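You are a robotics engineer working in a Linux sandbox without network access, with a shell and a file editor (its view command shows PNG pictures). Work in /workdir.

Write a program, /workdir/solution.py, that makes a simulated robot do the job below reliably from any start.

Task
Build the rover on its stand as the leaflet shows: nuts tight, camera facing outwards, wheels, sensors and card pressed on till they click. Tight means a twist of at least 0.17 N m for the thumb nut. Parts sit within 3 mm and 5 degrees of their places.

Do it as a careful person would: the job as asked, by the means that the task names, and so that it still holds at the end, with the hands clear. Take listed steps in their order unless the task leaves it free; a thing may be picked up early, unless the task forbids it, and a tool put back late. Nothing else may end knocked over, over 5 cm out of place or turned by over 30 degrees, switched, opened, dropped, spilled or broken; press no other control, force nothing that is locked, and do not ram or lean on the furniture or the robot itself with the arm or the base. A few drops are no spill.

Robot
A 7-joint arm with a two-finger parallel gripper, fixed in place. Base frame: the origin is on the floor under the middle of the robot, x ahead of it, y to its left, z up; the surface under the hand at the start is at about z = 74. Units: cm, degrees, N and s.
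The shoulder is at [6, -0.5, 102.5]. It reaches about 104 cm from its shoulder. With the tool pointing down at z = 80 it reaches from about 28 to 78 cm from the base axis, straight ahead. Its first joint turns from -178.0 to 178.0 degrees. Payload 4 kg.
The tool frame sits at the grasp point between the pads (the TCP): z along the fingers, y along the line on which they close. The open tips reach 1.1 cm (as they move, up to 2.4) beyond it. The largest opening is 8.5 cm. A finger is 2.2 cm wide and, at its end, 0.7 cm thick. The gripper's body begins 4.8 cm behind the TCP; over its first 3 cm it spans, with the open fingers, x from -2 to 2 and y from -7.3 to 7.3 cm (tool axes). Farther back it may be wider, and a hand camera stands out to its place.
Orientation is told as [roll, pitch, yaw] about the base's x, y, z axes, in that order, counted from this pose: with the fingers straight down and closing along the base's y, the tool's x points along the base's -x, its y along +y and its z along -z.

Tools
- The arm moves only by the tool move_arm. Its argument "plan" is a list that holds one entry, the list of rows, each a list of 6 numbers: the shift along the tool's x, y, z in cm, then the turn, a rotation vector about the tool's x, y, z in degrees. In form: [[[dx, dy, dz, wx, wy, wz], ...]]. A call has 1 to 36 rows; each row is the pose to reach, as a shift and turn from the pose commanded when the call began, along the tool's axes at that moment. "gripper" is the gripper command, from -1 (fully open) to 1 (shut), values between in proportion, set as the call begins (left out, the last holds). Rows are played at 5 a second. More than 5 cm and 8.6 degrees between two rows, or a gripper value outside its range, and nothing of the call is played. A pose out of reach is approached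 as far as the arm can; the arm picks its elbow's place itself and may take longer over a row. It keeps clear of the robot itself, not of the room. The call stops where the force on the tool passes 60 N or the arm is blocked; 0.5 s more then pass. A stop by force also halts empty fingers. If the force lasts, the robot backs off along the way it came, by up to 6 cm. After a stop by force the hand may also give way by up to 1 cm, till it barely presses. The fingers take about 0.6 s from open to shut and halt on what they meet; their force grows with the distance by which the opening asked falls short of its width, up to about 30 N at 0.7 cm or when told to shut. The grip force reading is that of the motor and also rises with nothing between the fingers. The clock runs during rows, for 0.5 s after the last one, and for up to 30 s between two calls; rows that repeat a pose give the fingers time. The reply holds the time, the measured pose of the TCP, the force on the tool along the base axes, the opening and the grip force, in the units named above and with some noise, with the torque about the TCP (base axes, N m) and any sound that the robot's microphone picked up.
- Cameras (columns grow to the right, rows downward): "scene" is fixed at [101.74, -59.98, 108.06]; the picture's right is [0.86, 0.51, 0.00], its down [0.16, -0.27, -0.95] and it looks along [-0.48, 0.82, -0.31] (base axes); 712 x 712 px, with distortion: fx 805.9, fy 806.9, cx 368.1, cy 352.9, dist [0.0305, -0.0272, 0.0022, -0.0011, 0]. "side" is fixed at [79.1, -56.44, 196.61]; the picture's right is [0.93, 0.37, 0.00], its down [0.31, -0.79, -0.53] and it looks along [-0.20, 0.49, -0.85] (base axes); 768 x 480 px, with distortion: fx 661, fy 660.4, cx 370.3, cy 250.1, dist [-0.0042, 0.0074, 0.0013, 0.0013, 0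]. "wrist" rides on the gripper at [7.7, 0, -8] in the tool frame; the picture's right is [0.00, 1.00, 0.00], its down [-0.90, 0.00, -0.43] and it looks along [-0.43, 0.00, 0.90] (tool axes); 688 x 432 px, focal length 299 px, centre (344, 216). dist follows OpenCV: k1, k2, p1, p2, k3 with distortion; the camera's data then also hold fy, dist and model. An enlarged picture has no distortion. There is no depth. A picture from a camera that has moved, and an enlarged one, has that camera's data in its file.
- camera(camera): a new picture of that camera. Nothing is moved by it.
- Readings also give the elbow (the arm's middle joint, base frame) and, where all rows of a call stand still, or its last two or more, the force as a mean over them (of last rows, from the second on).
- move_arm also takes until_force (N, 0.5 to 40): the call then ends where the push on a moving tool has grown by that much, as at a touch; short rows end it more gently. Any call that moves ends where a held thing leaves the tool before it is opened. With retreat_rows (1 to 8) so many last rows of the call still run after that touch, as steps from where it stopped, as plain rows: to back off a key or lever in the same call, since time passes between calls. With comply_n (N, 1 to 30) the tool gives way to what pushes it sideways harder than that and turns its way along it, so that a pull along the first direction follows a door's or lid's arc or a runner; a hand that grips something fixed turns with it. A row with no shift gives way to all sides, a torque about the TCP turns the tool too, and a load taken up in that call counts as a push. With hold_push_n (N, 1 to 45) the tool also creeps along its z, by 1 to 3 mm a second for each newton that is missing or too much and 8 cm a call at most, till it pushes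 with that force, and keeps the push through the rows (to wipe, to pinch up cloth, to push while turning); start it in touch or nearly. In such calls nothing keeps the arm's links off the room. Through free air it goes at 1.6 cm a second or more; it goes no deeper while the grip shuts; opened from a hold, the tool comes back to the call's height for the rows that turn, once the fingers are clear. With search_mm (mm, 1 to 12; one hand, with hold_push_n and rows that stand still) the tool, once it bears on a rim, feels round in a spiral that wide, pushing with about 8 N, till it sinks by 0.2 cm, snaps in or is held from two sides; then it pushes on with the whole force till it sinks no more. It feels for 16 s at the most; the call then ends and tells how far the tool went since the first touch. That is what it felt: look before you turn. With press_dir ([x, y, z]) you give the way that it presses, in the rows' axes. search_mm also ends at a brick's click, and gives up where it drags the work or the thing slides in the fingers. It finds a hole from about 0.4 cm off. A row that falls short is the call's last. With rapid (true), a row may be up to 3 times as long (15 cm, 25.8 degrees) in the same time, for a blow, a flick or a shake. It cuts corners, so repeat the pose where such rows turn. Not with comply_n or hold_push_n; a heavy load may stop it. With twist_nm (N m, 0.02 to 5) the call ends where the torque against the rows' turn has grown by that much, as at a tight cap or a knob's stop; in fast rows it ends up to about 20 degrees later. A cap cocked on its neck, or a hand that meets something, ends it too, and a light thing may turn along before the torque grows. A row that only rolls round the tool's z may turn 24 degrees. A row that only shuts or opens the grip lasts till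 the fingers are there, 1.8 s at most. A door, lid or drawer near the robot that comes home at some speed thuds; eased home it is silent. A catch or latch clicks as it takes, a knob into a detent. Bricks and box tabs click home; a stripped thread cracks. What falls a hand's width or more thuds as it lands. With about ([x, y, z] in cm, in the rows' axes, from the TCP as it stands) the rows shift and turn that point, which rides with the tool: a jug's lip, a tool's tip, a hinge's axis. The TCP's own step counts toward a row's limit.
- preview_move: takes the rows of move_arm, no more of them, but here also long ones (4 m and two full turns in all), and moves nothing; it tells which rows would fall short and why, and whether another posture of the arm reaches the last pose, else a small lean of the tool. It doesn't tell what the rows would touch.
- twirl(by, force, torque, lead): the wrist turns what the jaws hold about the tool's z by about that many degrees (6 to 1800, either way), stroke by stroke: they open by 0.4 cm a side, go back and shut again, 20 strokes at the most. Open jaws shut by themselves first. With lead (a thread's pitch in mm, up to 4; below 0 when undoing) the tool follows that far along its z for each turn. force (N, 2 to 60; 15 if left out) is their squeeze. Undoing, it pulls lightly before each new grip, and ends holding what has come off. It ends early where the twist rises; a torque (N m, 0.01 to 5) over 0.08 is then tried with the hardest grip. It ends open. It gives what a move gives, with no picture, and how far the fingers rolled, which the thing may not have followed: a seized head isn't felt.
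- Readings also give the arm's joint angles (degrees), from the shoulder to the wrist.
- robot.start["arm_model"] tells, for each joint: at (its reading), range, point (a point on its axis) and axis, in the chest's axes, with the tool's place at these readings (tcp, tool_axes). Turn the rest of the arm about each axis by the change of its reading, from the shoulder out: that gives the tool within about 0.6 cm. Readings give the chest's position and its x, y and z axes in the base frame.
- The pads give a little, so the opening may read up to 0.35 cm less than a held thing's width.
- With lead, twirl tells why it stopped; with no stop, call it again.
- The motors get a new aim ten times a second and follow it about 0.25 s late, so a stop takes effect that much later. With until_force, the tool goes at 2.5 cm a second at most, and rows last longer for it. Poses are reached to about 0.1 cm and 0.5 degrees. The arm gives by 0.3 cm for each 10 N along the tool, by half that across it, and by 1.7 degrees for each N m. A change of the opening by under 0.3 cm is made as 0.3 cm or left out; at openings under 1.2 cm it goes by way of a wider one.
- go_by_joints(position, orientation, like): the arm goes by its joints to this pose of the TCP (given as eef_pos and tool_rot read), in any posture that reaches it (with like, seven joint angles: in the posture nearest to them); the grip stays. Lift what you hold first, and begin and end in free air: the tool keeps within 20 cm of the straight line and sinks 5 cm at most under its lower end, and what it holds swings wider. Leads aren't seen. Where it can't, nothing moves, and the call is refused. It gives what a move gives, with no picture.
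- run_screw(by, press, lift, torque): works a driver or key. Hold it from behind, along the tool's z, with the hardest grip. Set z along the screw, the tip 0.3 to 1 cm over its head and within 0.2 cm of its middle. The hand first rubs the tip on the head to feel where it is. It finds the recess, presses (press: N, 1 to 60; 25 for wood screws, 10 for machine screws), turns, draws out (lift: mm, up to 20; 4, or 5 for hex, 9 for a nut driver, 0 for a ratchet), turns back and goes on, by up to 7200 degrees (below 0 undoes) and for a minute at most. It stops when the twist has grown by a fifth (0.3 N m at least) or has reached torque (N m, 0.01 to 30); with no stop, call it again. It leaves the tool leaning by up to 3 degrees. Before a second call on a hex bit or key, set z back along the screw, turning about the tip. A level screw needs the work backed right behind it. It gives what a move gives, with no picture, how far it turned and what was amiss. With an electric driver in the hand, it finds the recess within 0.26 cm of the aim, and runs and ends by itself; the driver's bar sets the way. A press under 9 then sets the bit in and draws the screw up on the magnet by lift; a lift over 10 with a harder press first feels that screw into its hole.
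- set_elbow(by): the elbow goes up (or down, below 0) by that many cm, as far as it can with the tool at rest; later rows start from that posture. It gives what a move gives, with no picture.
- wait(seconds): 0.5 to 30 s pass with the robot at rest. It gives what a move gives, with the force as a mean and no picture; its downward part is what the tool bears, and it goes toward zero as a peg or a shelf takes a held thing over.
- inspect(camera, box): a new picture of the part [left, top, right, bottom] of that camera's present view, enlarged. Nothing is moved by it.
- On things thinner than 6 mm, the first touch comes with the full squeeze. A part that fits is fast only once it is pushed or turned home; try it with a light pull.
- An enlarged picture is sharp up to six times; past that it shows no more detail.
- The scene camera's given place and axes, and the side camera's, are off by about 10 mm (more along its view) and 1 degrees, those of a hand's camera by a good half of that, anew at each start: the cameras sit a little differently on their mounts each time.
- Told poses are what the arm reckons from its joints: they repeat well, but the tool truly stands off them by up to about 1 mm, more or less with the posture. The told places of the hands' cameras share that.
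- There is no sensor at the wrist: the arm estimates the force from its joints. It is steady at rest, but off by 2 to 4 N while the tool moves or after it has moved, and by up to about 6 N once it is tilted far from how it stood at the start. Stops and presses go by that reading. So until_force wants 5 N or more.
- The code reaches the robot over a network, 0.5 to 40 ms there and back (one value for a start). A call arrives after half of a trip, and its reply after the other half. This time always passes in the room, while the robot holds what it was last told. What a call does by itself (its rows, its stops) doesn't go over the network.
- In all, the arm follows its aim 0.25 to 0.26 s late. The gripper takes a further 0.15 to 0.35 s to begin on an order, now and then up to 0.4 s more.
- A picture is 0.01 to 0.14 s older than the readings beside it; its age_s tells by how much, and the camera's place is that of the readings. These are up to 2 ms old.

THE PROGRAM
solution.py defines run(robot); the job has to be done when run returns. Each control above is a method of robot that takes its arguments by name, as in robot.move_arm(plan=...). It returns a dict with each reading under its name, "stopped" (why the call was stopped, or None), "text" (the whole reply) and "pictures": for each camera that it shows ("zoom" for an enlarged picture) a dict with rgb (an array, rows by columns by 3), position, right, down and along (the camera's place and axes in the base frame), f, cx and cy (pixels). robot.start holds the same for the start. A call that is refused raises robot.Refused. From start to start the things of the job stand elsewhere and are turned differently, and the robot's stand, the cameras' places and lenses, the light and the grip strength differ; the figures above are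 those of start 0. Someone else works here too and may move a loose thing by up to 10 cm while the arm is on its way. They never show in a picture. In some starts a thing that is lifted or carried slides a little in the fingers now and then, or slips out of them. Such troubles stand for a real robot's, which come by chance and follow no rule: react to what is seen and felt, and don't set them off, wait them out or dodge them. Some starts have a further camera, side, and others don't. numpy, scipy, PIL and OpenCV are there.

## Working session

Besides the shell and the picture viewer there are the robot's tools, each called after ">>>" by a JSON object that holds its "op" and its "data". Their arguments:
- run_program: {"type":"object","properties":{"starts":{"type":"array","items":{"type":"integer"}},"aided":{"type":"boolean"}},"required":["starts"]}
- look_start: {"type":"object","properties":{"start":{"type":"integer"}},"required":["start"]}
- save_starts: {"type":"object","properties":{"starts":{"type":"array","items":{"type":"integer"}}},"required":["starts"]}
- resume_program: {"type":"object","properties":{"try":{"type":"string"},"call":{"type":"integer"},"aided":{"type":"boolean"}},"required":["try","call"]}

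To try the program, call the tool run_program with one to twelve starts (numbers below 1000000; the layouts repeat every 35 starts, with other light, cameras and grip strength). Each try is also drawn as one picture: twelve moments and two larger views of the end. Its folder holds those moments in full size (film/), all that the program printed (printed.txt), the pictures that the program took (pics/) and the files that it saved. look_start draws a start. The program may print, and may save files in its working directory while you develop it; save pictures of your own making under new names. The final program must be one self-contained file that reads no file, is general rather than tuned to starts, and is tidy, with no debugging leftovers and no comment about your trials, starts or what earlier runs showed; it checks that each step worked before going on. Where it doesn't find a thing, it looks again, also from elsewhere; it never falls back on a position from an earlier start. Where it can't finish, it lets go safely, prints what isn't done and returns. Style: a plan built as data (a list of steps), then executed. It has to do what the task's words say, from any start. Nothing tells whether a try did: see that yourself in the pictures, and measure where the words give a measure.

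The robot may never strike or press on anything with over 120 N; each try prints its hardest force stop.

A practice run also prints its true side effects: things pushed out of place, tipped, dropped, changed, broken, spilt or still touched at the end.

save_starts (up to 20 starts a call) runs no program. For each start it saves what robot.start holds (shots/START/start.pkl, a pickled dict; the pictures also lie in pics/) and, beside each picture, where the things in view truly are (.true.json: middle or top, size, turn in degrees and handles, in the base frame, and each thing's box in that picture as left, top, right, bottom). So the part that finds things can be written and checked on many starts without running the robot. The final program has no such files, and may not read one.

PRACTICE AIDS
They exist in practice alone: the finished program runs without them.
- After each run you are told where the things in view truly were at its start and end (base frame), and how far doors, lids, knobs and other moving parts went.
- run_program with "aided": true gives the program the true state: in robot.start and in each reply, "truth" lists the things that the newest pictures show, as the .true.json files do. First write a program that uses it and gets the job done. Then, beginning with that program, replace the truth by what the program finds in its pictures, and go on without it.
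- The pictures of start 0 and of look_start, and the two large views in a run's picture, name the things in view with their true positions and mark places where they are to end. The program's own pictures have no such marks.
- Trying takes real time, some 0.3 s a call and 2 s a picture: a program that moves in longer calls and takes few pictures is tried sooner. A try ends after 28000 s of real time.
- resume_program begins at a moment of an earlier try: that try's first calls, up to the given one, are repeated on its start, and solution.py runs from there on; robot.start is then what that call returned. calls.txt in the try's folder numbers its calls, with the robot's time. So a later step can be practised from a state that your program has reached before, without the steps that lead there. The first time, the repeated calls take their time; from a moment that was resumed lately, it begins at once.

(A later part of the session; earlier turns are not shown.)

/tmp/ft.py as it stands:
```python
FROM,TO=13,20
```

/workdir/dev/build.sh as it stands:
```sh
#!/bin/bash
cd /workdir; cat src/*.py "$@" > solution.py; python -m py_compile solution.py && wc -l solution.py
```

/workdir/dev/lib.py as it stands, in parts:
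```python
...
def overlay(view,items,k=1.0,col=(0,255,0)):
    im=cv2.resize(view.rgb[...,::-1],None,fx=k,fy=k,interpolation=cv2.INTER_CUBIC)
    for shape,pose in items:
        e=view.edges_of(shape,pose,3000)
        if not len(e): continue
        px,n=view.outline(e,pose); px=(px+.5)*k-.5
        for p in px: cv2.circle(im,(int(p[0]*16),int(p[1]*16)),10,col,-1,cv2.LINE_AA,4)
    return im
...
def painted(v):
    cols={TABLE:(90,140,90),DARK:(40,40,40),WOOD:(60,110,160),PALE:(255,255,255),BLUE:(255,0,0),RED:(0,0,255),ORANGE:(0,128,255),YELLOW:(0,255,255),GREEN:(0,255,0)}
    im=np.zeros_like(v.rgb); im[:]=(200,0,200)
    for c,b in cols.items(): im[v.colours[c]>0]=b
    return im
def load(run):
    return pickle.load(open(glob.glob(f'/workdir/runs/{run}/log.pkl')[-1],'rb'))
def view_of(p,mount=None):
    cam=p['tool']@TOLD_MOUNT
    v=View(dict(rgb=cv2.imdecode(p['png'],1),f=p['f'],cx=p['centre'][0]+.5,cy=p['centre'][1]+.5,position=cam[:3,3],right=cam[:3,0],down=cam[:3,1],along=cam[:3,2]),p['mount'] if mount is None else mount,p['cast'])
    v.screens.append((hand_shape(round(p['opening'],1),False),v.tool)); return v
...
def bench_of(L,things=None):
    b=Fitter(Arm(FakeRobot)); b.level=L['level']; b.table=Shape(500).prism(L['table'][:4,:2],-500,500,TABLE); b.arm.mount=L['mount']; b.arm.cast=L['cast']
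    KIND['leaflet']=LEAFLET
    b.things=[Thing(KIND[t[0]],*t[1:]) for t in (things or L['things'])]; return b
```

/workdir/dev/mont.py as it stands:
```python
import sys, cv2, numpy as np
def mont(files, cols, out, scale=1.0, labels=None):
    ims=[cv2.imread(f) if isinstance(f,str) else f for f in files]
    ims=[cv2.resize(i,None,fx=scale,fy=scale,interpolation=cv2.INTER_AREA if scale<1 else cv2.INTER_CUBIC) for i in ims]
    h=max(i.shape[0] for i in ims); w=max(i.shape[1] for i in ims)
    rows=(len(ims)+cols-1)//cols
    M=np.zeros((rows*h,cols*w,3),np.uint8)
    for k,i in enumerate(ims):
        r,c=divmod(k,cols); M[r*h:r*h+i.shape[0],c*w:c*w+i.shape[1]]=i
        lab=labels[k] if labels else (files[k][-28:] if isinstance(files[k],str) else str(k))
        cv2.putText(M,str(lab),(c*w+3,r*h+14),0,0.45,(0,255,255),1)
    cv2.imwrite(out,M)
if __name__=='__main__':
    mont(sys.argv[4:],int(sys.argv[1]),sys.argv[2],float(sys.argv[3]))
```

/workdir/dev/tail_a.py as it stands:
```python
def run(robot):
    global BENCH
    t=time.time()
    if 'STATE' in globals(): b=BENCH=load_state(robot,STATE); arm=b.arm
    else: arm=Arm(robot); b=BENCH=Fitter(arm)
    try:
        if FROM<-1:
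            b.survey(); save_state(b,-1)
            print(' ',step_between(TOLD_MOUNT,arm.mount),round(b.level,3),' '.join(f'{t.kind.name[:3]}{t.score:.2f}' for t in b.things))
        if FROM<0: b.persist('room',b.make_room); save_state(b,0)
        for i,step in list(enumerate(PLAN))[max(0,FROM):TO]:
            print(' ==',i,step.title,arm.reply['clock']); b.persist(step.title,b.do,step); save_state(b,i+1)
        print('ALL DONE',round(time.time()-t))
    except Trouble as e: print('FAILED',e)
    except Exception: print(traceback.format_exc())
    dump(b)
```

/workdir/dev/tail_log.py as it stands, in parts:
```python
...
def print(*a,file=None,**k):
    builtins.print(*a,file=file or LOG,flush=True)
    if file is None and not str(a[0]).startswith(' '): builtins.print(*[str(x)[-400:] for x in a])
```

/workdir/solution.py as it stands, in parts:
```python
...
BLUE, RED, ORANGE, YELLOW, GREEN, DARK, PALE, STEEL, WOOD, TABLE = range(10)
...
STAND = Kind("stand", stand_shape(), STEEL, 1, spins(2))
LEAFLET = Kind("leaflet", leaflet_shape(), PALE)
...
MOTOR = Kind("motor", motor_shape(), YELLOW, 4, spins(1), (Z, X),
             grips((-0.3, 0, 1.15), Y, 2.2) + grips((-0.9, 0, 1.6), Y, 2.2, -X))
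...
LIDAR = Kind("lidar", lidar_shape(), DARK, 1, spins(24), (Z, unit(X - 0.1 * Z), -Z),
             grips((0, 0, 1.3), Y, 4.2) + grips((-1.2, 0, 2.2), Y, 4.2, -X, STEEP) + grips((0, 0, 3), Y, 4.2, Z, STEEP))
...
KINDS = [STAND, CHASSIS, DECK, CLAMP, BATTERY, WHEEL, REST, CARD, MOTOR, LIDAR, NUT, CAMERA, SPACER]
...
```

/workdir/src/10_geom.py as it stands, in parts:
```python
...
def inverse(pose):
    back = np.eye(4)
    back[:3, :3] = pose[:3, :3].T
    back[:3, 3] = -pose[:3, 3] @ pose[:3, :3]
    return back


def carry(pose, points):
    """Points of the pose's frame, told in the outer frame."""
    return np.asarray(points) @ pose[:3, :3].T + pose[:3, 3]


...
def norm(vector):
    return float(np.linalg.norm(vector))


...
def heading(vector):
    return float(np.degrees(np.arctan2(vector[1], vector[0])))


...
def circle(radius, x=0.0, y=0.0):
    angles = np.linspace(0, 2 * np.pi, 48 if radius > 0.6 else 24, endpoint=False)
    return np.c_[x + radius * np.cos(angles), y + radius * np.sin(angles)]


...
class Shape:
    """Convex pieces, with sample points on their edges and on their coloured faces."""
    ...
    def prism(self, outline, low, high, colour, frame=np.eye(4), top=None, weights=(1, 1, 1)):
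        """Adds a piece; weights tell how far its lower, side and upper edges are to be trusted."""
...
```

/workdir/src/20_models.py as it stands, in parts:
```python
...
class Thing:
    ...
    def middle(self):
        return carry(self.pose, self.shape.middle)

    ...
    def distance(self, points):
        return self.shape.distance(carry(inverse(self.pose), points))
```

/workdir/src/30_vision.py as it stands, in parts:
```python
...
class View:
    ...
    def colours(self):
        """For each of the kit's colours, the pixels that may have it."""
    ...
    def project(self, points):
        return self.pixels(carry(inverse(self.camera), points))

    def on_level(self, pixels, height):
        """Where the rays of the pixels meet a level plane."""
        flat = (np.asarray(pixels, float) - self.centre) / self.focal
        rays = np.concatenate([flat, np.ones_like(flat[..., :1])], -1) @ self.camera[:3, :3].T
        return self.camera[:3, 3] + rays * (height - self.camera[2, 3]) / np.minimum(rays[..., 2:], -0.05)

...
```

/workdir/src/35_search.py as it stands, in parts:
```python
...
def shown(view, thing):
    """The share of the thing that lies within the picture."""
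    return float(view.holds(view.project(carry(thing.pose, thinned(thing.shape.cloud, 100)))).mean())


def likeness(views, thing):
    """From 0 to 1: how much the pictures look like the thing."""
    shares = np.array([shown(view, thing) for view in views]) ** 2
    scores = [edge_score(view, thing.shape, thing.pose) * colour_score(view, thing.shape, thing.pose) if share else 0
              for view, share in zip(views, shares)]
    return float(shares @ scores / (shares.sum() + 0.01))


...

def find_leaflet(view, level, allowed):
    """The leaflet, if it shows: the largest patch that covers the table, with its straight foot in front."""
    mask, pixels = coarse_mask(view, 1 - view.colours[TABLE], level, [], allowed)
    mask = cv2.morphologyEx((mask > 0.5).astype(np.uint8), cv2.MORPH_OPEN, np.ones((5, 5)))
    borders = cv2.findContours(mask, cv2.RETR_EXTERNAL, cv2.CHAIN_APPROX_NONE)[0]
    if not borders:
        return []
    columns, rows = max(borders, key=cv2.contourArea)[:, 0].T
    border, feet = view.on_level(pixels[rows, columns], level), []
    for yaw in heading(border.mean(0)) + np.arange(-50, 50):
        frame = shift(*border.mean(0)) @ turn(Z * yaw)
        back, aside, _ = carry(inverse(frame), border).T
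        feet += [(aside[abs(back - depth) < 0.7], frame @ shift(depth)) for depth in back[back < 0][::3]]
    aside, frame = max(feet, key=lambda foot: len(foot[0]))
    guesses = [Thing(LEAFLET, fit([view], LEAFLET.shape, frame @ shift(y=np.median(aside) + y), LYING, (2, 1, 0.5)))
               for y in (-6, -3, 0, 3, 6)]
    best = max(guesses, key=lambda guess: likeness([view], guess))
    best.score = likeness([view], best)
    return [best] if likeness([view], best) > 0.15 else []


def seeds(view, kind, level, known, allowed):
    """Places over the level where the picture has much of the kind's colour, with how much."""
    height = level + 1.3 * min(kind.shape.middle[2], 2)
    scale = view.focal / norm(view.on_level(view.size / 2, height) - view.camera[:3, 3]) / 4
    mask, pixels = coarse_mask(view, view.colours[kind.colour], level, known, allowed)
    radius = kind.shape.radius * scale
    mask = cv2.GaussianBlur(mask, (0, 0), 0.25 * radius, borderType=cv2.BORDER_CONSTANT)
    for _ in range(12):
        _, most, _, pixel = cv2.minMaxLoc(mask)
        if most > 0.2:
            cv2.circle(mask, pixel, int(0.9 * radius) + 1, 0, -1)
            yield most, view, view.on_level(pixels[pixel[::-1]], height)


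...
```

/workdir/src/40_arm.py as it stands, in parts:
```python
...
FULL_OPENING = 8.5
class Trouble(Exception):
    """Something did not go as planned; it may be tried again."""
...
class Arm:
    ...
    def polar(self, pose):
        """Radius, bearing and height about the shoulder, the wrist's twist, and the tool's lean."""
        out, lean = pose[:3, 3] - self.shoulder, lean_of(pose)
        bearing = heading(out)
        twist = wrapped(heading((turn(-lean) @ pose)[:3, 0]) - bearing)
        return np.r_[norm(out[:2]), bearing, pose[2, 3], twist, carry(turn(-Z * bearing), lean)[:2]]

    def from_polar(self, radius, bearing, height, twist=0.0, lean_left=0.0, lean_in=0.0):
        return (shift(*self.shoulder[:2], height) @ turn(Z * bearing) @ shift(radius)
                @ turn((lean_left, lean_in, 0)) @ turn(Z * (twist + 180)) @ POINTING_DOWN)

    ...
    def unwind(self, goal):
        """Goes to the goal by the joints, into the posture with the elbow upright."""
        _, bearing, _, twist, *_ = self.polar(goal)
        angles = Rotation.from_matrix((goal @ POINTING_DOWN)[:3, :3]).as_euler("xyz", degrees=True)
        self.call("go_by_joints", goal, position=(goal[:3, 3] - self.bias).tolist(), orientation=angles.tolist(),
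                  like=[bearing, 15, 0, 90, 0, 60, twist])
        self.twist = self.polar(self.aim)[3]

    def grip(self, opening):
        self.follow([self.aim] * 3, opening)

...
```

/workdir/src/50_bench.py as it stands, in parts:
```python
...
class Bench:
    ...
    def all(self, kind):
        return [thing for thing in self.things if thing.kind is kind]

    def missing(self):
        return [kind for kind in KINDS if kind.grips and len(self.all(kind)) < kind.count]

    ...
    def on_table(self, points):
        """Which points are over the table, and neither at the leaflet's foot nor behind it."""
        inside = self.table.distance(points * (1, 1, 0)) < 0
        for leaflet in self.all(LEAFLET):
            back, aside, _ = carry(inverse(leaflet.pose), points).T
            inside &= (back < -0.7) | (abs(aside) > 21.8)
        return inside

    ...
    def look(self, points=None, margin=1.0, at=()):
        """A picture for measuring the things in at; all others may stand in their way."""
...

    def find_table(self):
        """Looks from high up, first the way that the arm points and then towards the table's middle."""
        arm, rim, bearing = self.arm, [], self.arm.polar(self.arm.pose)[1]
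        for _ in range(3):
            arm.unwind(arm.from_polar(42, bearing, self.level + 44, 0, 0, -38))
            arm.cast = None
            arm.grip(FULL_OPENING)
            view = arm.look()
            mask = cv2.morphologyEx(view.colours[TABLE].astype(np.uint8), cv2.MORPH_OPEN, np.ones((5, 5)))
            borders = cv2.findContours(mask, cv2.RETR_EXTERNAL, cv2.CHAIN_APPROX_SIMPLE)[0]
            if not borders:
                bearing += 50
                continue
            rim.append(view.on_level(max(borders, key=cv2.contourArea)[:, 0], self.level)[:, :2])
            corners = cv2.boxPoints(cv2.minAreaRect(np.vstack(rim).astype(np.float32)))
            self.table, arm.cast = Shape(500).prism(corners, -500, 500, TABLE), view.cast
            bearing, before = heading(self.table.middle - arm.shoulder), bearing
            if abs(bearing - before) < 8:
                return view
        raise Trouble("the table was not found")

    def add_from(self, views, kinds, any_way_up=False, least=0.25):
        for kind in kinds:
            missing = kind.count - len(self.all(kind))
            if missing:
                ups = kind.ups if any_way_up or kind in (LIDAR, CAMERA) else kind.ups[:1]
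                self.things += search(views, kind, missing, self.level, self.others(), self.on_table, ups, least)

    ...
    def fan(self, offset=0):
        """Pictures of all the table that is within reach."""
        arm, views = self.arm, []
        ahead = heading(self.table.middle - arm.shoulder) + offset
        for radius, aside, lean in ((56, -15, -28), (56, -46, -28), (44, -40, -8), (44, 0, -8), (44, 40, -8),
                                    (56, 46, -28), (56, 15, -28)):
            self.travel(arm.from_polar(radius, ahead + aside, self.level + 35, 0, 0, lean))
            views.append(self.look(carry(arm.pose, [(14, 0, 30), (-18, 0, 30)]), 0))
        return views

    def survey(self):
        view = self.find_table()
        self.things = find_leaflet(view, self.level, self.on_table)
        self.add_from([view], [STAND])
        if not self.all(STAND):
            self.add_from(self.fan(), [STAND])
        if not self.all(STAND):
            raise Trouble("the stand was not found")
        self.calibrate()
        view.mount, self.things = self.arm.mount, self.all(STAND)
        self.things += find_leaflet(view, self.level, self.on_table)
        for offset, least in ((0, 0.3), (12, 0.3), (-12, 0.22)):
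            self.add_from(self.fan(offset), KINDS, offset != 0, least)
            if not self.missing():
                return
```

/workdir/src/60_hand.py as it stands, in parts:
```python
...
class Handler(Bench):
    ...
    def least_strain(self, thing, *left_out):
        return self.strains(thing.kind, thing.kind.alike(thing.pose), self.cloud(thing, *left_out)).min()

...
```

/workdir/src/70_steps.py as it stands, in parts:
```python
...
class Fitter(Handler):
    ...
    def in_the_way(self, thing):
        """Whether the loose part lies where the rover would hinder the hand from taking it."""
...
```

View /tmp/a.png

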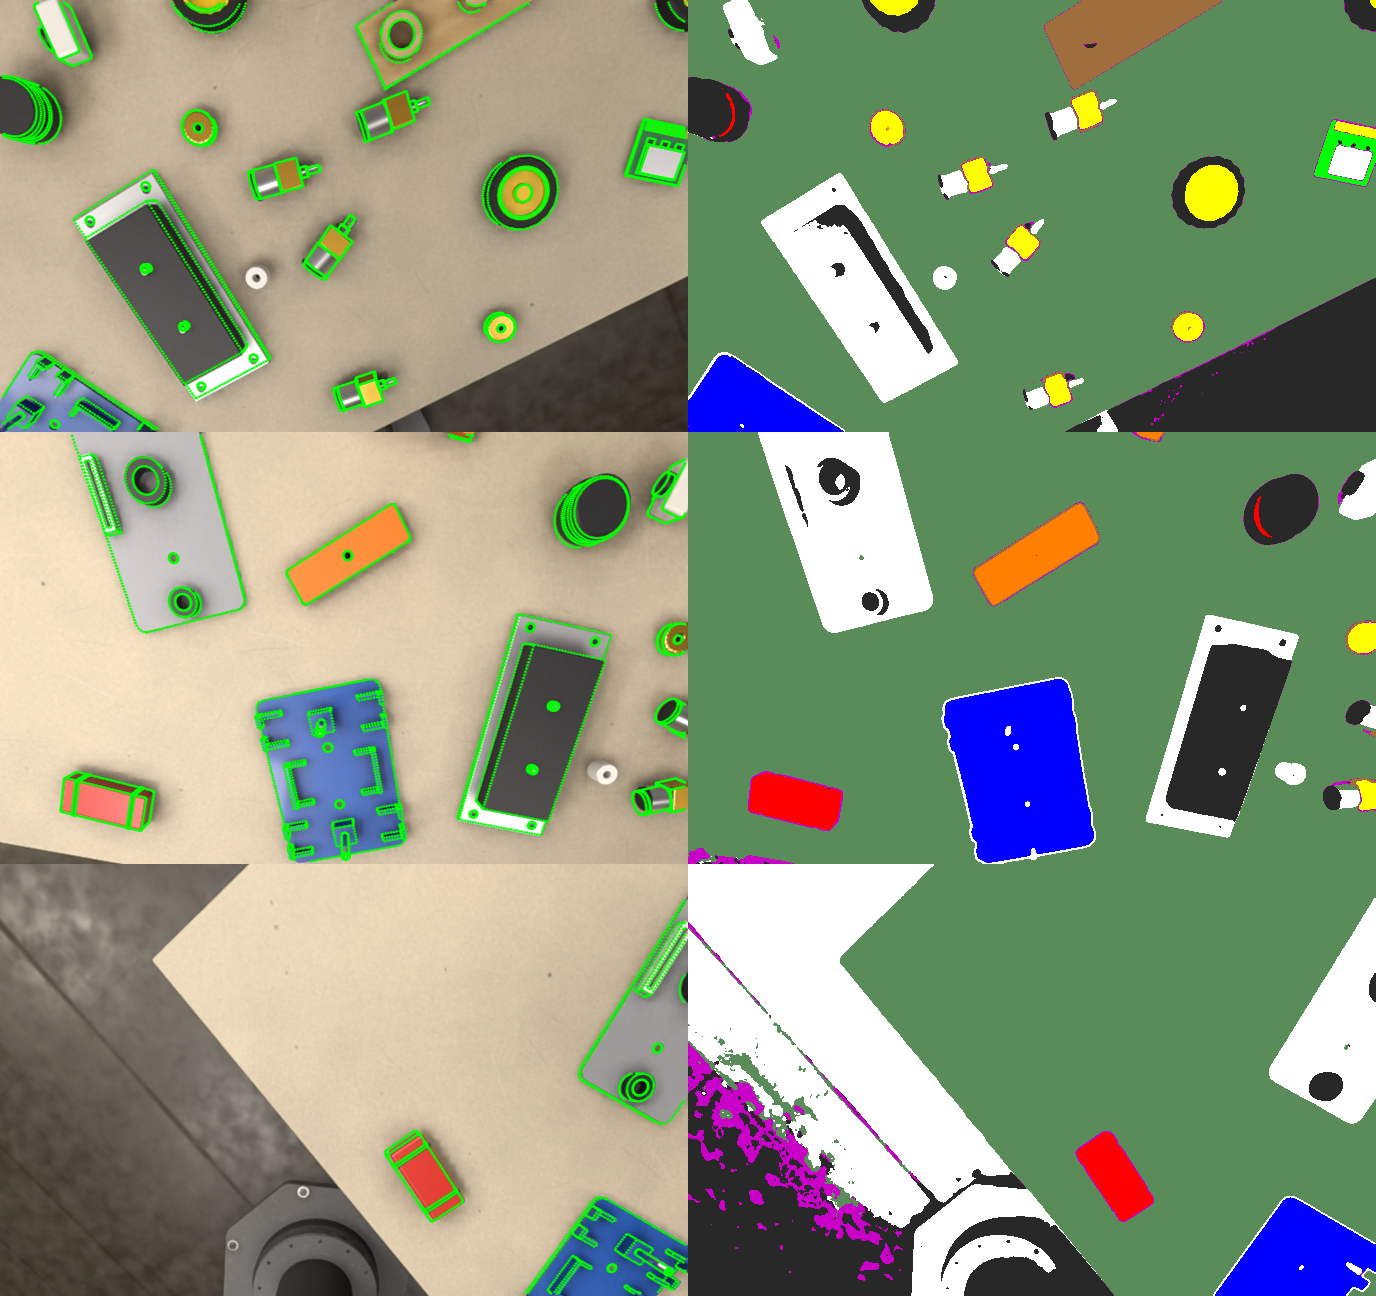

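```bash
cd /workdir/dev; cat > t2.py <<'E'
from lib import *
ims=[]
for s in (35,36,37,39,40,41):
    L=load(f'021_start{s}'); S=pickle.load(open(f'../runs/021_start{s}/states.pkl','rb'))[0]; b=bench_of(L,S['things'])
    print(s,L['table'][:4,:2].round(0).tolist(),[round(norm(L['table'][i,:2]-L['table'][i+1,:2])) for i in (0,1)],[p['f'] for p in L['pics'][:4]])
    k=max(i for i in range(4) if L['pics'][i]['tool'][2,3]>115)
    v=view_of(L['pics'][k],L['mount']); im=painted(v); o=v.rgb[...,::-1].copy()
    c=L['table'][:4].copy(); c[:,2]=b.level
    for i in range(4):
        pts=v.project(np.linspace(c[i],c[(i+1)%4],200))
        for p in pts:
            if abs(p).max()<3000: cv2.circle(o,tuple(p.astype(int).tolist()),1,(0,0,255),-1)
    ims.append(cv2.resize(np.hstack([o,im]),None,fx=.55,fy=.55,interpolation=cv2.INTER_AREA))
cv2.imwrite('/tmp/a.png',np.vstack([np.hstack(ims[i:i+2]) for i in (0,2,4)]))
E
python t2.py
```

```text
35 [[-12.0, 51.0], [77.0, -37.0], [125.0, 12.0], [37.0, 100.0]] [125, 68] [299.3, 417.1, 552.0, 643.2]
36 [[-8.0, 56.0], [78.0, -30.0], [128.0, 20.0], [42.0, 106.0]] [122, 71] [299.3, 299.3, 299.3, 421.1]
37 [[-6.0, 60.0], [83.0, -30.0], [133.0, 20.0], [44.0, 110.0]] [127, 70] [299.3, 299.3, 417.7, 593.1]
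39 [[-3.0, 59.0], [82.0, -30.0], [131.0, 17.0], [46.0, 106.0]] [123, 68] [299.3, 418.4, 593.4, 629.7]
40 [[-20.0, 60.0], [66.0, -27.0], [116.0, 23.0], [30.0, 109.0]] [121, 70] [299.3, 299.3, 419.4, 607.0]
41 [[-17.0, 57.0], [72.0, -32.0], [121.0, 17.0], [32.0, 106.0]] [126, 69] [299.3, 419.8, 609.9, 627.6]
```

View /tmp/a.png

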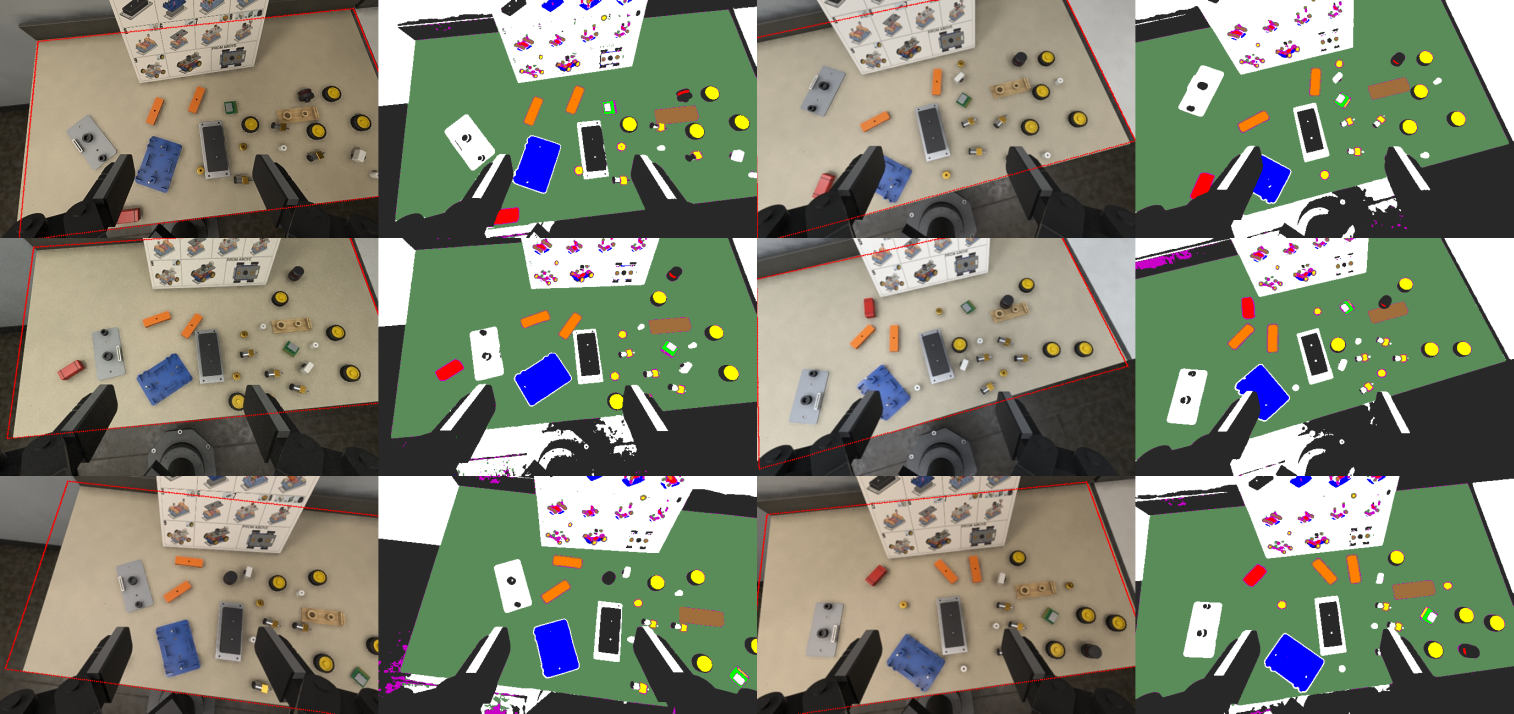

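```bash
cd /workdir; python - <<'E'
s=open('src/50_bench.py').read()
old=s[s.index("    def find_table(self):"):s.index("    def add_from(")]
new='''    def find_table(self):
        """Looks from high up, first the way that the arm points and then towards the table's middle."""
        arm, views, bearing = self.arm, [], self.arm.polar(self.arm.pose)[1]
        for _ in range(4):
            arm.unwind(arm.from_polar(42, bearing, self.level + 44, 0, 0, -38))
            arm.cast = None
            arm.grip(FULL_OPENING)
            views.append(arm.look())
            self.table, arm.cast = table_in(views, self.level), views[-1].cast
            bearing, before = heading(self.table.middle - arm.shoulder) if self.table else bearing + 50, bearing
            if abs(bearing - before) < 8:
                return views[-1]
        raise Trouble("the table was not found")

'''
s=s.replace(old,new)
old=s[s.index("        view.mount, self.things = self.arm.mount"):]
new='''        view.mount, self.things = self.arm.mount, self.all(STAND)
        self.things += find_leaflet(view, self.level, self.on_table)
        for offset, least in ((0, 0.3), (12, 0.3), (-12, 0.22)):
            views = self.fan(offset)
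            self.table = table_in(views, self.level)
            self.add_from(views, KINDS, offset != 0, least)
            if not self.missing():
                return
'''
s=s.replace(old,new)
s=s.replace("inside = self.table.distance(points * (1, 1, 0)) < 0\n","inside = self.table.distance(points * (1, 1, 0)) < -0.7\n")
open('src/50_bench.py','w').write(s)
s=open('src/35_search.py').read()
s=s.replace('''def find_leaflet(''','''def largest_patch(mask):
    """The border of the mask's largest solid patch."""
    mask = cv2.morphologyEx((mask > 0.5).astype(np.uint8), cv2.MORPH_OPEN, np.ones((5, 5)))
    borders = cv2.findContours(mask, cv2.RETR_EXTERNAL, cv2.CHAIN_APPROX_NONE)[0]
    return max(borders, key=cv2.contourArea)[:, 0] if borders else np.zeros((0, 2), int)


def table_in(views, level):
    """A tall box over the table top, if that shows."""
    rim = np.vstack([view.on_level(largest_patch(view.colours[TABLE]), level) for view in views])
    if not len(rim):
        return None
    return Shape(500).prism(cv2.boxPoints(cv2.minAreaRect(rim[:, :2].astype(np.float32))), -500, 500, TABLE)


def find_leaflet(''')
old=s[s.index("    mask = cv2.morphologyEx((mask > 0.5).astype(np.uint8), cv2.MORPH_OPEN, np.ones((5, 5)))\n    borders = cv2.findContours(mask, cv2.RETR_EXTERNAL, cv2.CHAIN_APPROX_NONE)[0]\n    if not borders:"):s.index("    border, feet =")]
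s=s.replace(old,'''    columns, rows = largest_patch(mask).T
    if not len(rows):
        return []
''')
s=s.replace('''    mask = cv2.GaussianBlur(mask, (0, 0), 0.25 * radius, borderType=cv2.BORDER_CONSTANT)
''','''    mask, around = (cv2.GaussianBlur(mask, (0, 0), k * radius, borderType=cv2.BORDER_CONSTANT) for k in (0.25, 1.5))
    mask *= 1 - 0.6 * around
''')
open('src/35_search.py','w').write(s)
E
cd dev; cat > t2.py <<'E'
from lib import *
for s in (35,36,37,39,40,41):
    L=load(f'021_start{s}'); S=pickle.load(open(f'../runs/021_start{s}/states.pkl','rb'))[0]; b=bench_of(L,S['things'])
    k=max(i for i in range(4) if L['pics'][i]['tool'][2,3]>115)
    b.things=b.all(STAND); v=view_of(L['pics'][k],L['mount']); b.things+=find_leaflet(v,b.level,b.on_table)
    vs=[view_of(p) for p in L['pics'][k+7:k+14]]; b.table=table_in(vs,b.level); c=b.table.corners
    t0=time.time()
    b.add_from(vs,KINDS,False,.3); print(s,[round(norm(c[i,:2]-c[i+1,:2])) for i in (0,1)],' '.join(f'{t.kind.name[:3]}{t.score:.2f}' for t in b.things[1:]),[k.name for k in b.missing()],round(time.time()-t0))
    print('   ',[(t.kind.name,carry(inverse(b.all(STAND)[0].pose),t.middle)[:2].round(1).tolist(),round(b.least_strain(t),1)) for t in b.things if b.in_the_way(t)],[(t.kind.name,round(b.least_strain(t),1)) for t in b.things if t.kind.grips and b.least_strain(t)>4])
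E
python t2.py
```

```text
35 [125, 71] lea0.45 cha0.56 dec0.69 cla0.72 cla0.71 bat0.50 whe0.70 whe0.67 whe0.65 whe0.64 woo0.65 car0.69 mot0.50 mot0.50 mot0.45 mot0.42 lid0.53 thu0.71 thu0.58 cam0.70 spa0.72 spa0.71 [] 22
    [('card', [13.0, -7.6], np.float64(1.0)), ('motor', [-10.6, -7.4], np.float64(1.0)), ('thumb nut', [-6.5, 5.3], np.float64(2.1))] []
36 [125, 65] lea0.50 cha0.52 dec0.68 cla0.66 cla0.62 bat0.64 whe0.55 whe0.54 whe0.53 whe0.51 woo0.69 car0.65 mot0.44 mot0.42 mot0.41 mot0.41 lid0.57 thu0.65 thu0.60 cam0.64 spa0.73 spa0.63 [] 21
    [('clamp', [16.4, -5.5], np.float64(1.1)), ('thumb nut', [-14.6, -1.1], np.float64(1.0))] []
37 [127, 62] lea0.46 cha0.53 dec0.63 cla0.68 cla0.66 bat0.60 whe0.61 whe0.61 whe0.60 whe0.59 woo0.63 car0.63 mot0.45 mot0.44 mot0.42 mot0.41 thu0.68 thu0.65 cam0.62 spa0.75 spa0.74 ['lidar'] 34
    [('clamp', [10.9, 4.7], np.float64(4.0)), ('thumb nut', [-7.5, -7.7], np.float64(1.0))] []
39 [127, 62] lea0.47 cha0.53 dec0.69 cla0.77 cla0.65 bat0.54 whe0.56 whe0.52 whe0.50 whe0.49 woo0.61 car0.64 mot0.43 mot0.42 mot0.41 mot0.37 lid0.55 thu0.62 thu0.62 cam0.58 spa0.69 spa0.67 [] 33
    [('wheel', [0.9, -9.0], np.float64(1.0)), ('card', [14.2, -16.2], np.float64(2.0)), ('thumb nut', [15.4, -5.4], np.float64(1.2)), ('camera', [-5.9, -7.7], np.float64(1.0)), ('spacer', [-9.0, 8.6], np.float64(1.0))] [('wheel', np.float64(4.7))]
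40 [125, 68] lea0.46 cha0.52 dec0.64 cla0.70 cla0.65 bat0.50 whe0.62 whe0.61 whe0.56 whe0.55 woo0.71 car0.68 mot0.42 mot0.40 mot0.39 lid0.54 thu0.67 thu0.63 cam0.64 spa0.69 spa0.64 ['motor'] 33
    [('spacer', [-2.1, -6.9], np.float64(1.0))] []
41 [125, 69] lea0.46 cha0.48 dec0.69 cla0.71 cla0.64 bat0.55 whe0.55 whe0.54 whe0.51 whe0.48 woo0.69 car0.65 mot0.39 mot0.37 mot0.37 mot0.36 lid0.52 thu0.62 thu0.57 cam0.60 spa0.68 spa0.53 [] 25
    [('spacer', [-13.7, -1.9], np.float64(1.0))] []
```

```bash
cd /workdir; sed -i 's/self.table = table_in(views, self.level)$/self.table = table_in([view, *views], self.level)/' src/50_bench.py; grep -n "table_in" src/*.py; cd dev; cat > t2.py <<'E'
from lib import *
ims=[]
for s in (37,40):
    L=load(f'021_start{s}'); S=pickle.load(open(f'../runs/021_start{s}/states.pkl','rb'))[0]; b=bench_of(L,S['things'])
    old=list(b.things)
    k=max(i for i in range(4) if L['pics'][i]['tool'][2,3]>115)
    b.things=b.all(STAND); v=view_of(L['pics'][k],L['mount']); b.things+=find_leaflet(v,b.level,b.on_table)
    vs=[view_of(p) for p in L['pics'][k+7:k+14]]; b.table=table_in([v]+vs,b.level); c=b.table.corners
    print(s,[round(norm(c[i,:2]-c[i+1,:2])) for i in (0,1)])
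    for t in old:
        if t.kind in (LIDAR,MOTOR): print(t.kind.name,t.middle,b.table.distance(t.middle[None]),b.on_table(t.middle[None]),carry(inverse(b.all(LEAFLET)[0].pose),t.middle),[(round(shown(w,t),2),round(likeness([w],t),2)) for w in vs if shown(w,t)])
    ims.append(overlay(vs[0 if s==37 else 3],[(t.shape,t.pose) for t in old[1:]]))
cv2.imwrite('/tmp/a.png',np.hstack(ims))
E
python t2.py
```

```text
src/35_search.py:61:def table_in(views, level):
src/50_bench.py:98:            self.table, arm.cast = table_in(views, self.level), views[-1].cast
src/50_bench.py:156:            self.table = table_in([view, *views], self.level)
37 [125, 71]
motor [62.059  9.168 75.121] [-14.14] [ True] [-33.644 -18.401   1.11 ] [(0.85, 0.43), (0.11, 0.11), (1.0, 0.3), (1.0, 0.36)]
motor [54.345  6.878 75.121] [-7.036] [ True] [-40.88  -14.879   1.11 ] [(1.0, 0.39), (1.0, 0.41)]
motor [62.45  19.457 75.121] [-21.637] [ True] [-26.406 -11.078   1.11 ] [(1.0, 0.16), (1.0, 0.09), (1.0, 0.15)]
motor [63.094  0.332 75.121] [-8.678] [ True] [-38.85  -25.616   1.11 ] [(0.2, 0.21), (0.81, 0.33), (1.0, 0.41)]
lidar [97.505 23.704 76.006] [-20.992] [ True] [  2.312 -31.624   1.995] [(0.11, 0.25)]
40 [125, 69]
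motor [54.865 19.058 75.205] [-24.181] [ True] [-25.328 -16.627   1.11 ] [(1.0, 0.22), (1.0, 0.47)]
motor [50.702 14.08  75.205] [-17.717] [ True] [-31.815 -16.792   1.11 ] [(1.0, 0.23), (1.0, 0.19)]
motor [61.471 12.284 75.205] [-24.048] [ True] [-26.047 -26.062   1.11 ] [(0.41, 0.23), (0.52, 0.36), (1.0, 0.27), (0.21, 0.14)]
motor [39.285  7.42  75.205] [-4.94] [ True] [-44.358 -12.624   1.11 ] [(1.0, 0.14), (0.23, 0.31)]
lidar [53.703 38.941 76.09 ] [-31.586] [ True] [-11.172  -2.617   1.995] [(1.0, 0.51), (0.95, 0.52), (1.0, 0.47)]
```

View /tmp/a.png

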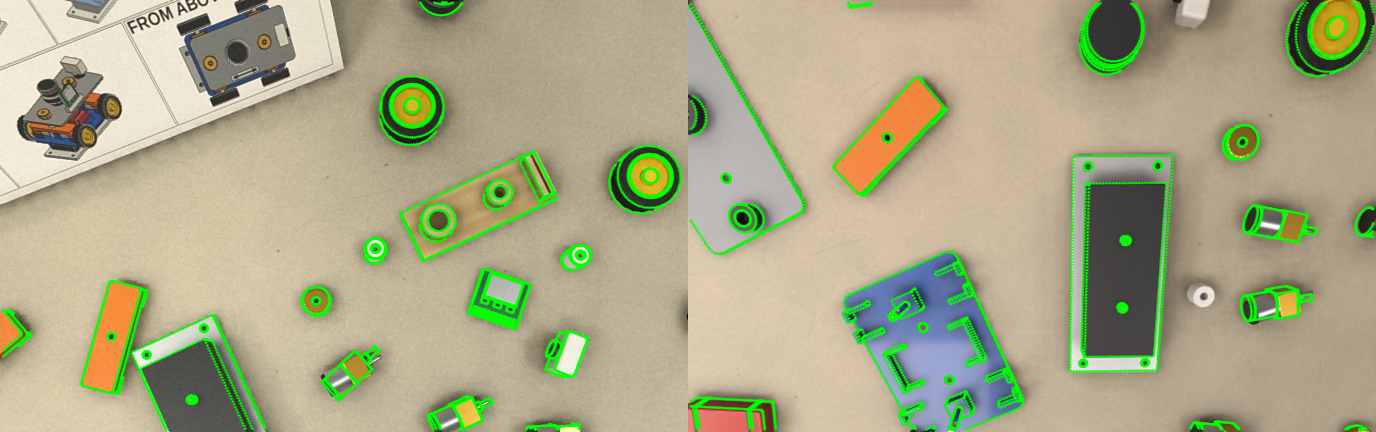

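```bash
cd /workdir; python - <<'E'
s=open('src/50_bench.py').read()
s=s.replace("""((56, -15, -28), (56, -46, -28), (44, -40, -8), (44, 0, -8), (44, 40, -8),
                                    (56, 46, -28), (56, 15, -28)):""","""((57, -15, -33), (57, -46, -33), (42, -40, -8), (42, 0, -8), (42, 40, -8),
                                    (57, 46, -33), (57, 15, -33)):""")
open('src/50_bench.py','w').write(s)
E
echo "FROM,TO=-2,20" > /tmp/ft.py; bash dev/build.sh dev/tail_log.py /tmp/ft.py dev/tail_a.py; cd /tmp && python -c "
import importlib.util,sys
sp=importlib.util.spec_from_file_location('s','/workdir/solution.py'); m=importlib.util.module_from_spec(sp); sys.modules['s']=m; sp.loader.exec_module(m); print(len(m.PLAN))"; python -m pyflakes /workdir/solution.py 2>&1 | head
```

```text
1626 solution.py
20
python3.13: No module named pyflakes
```

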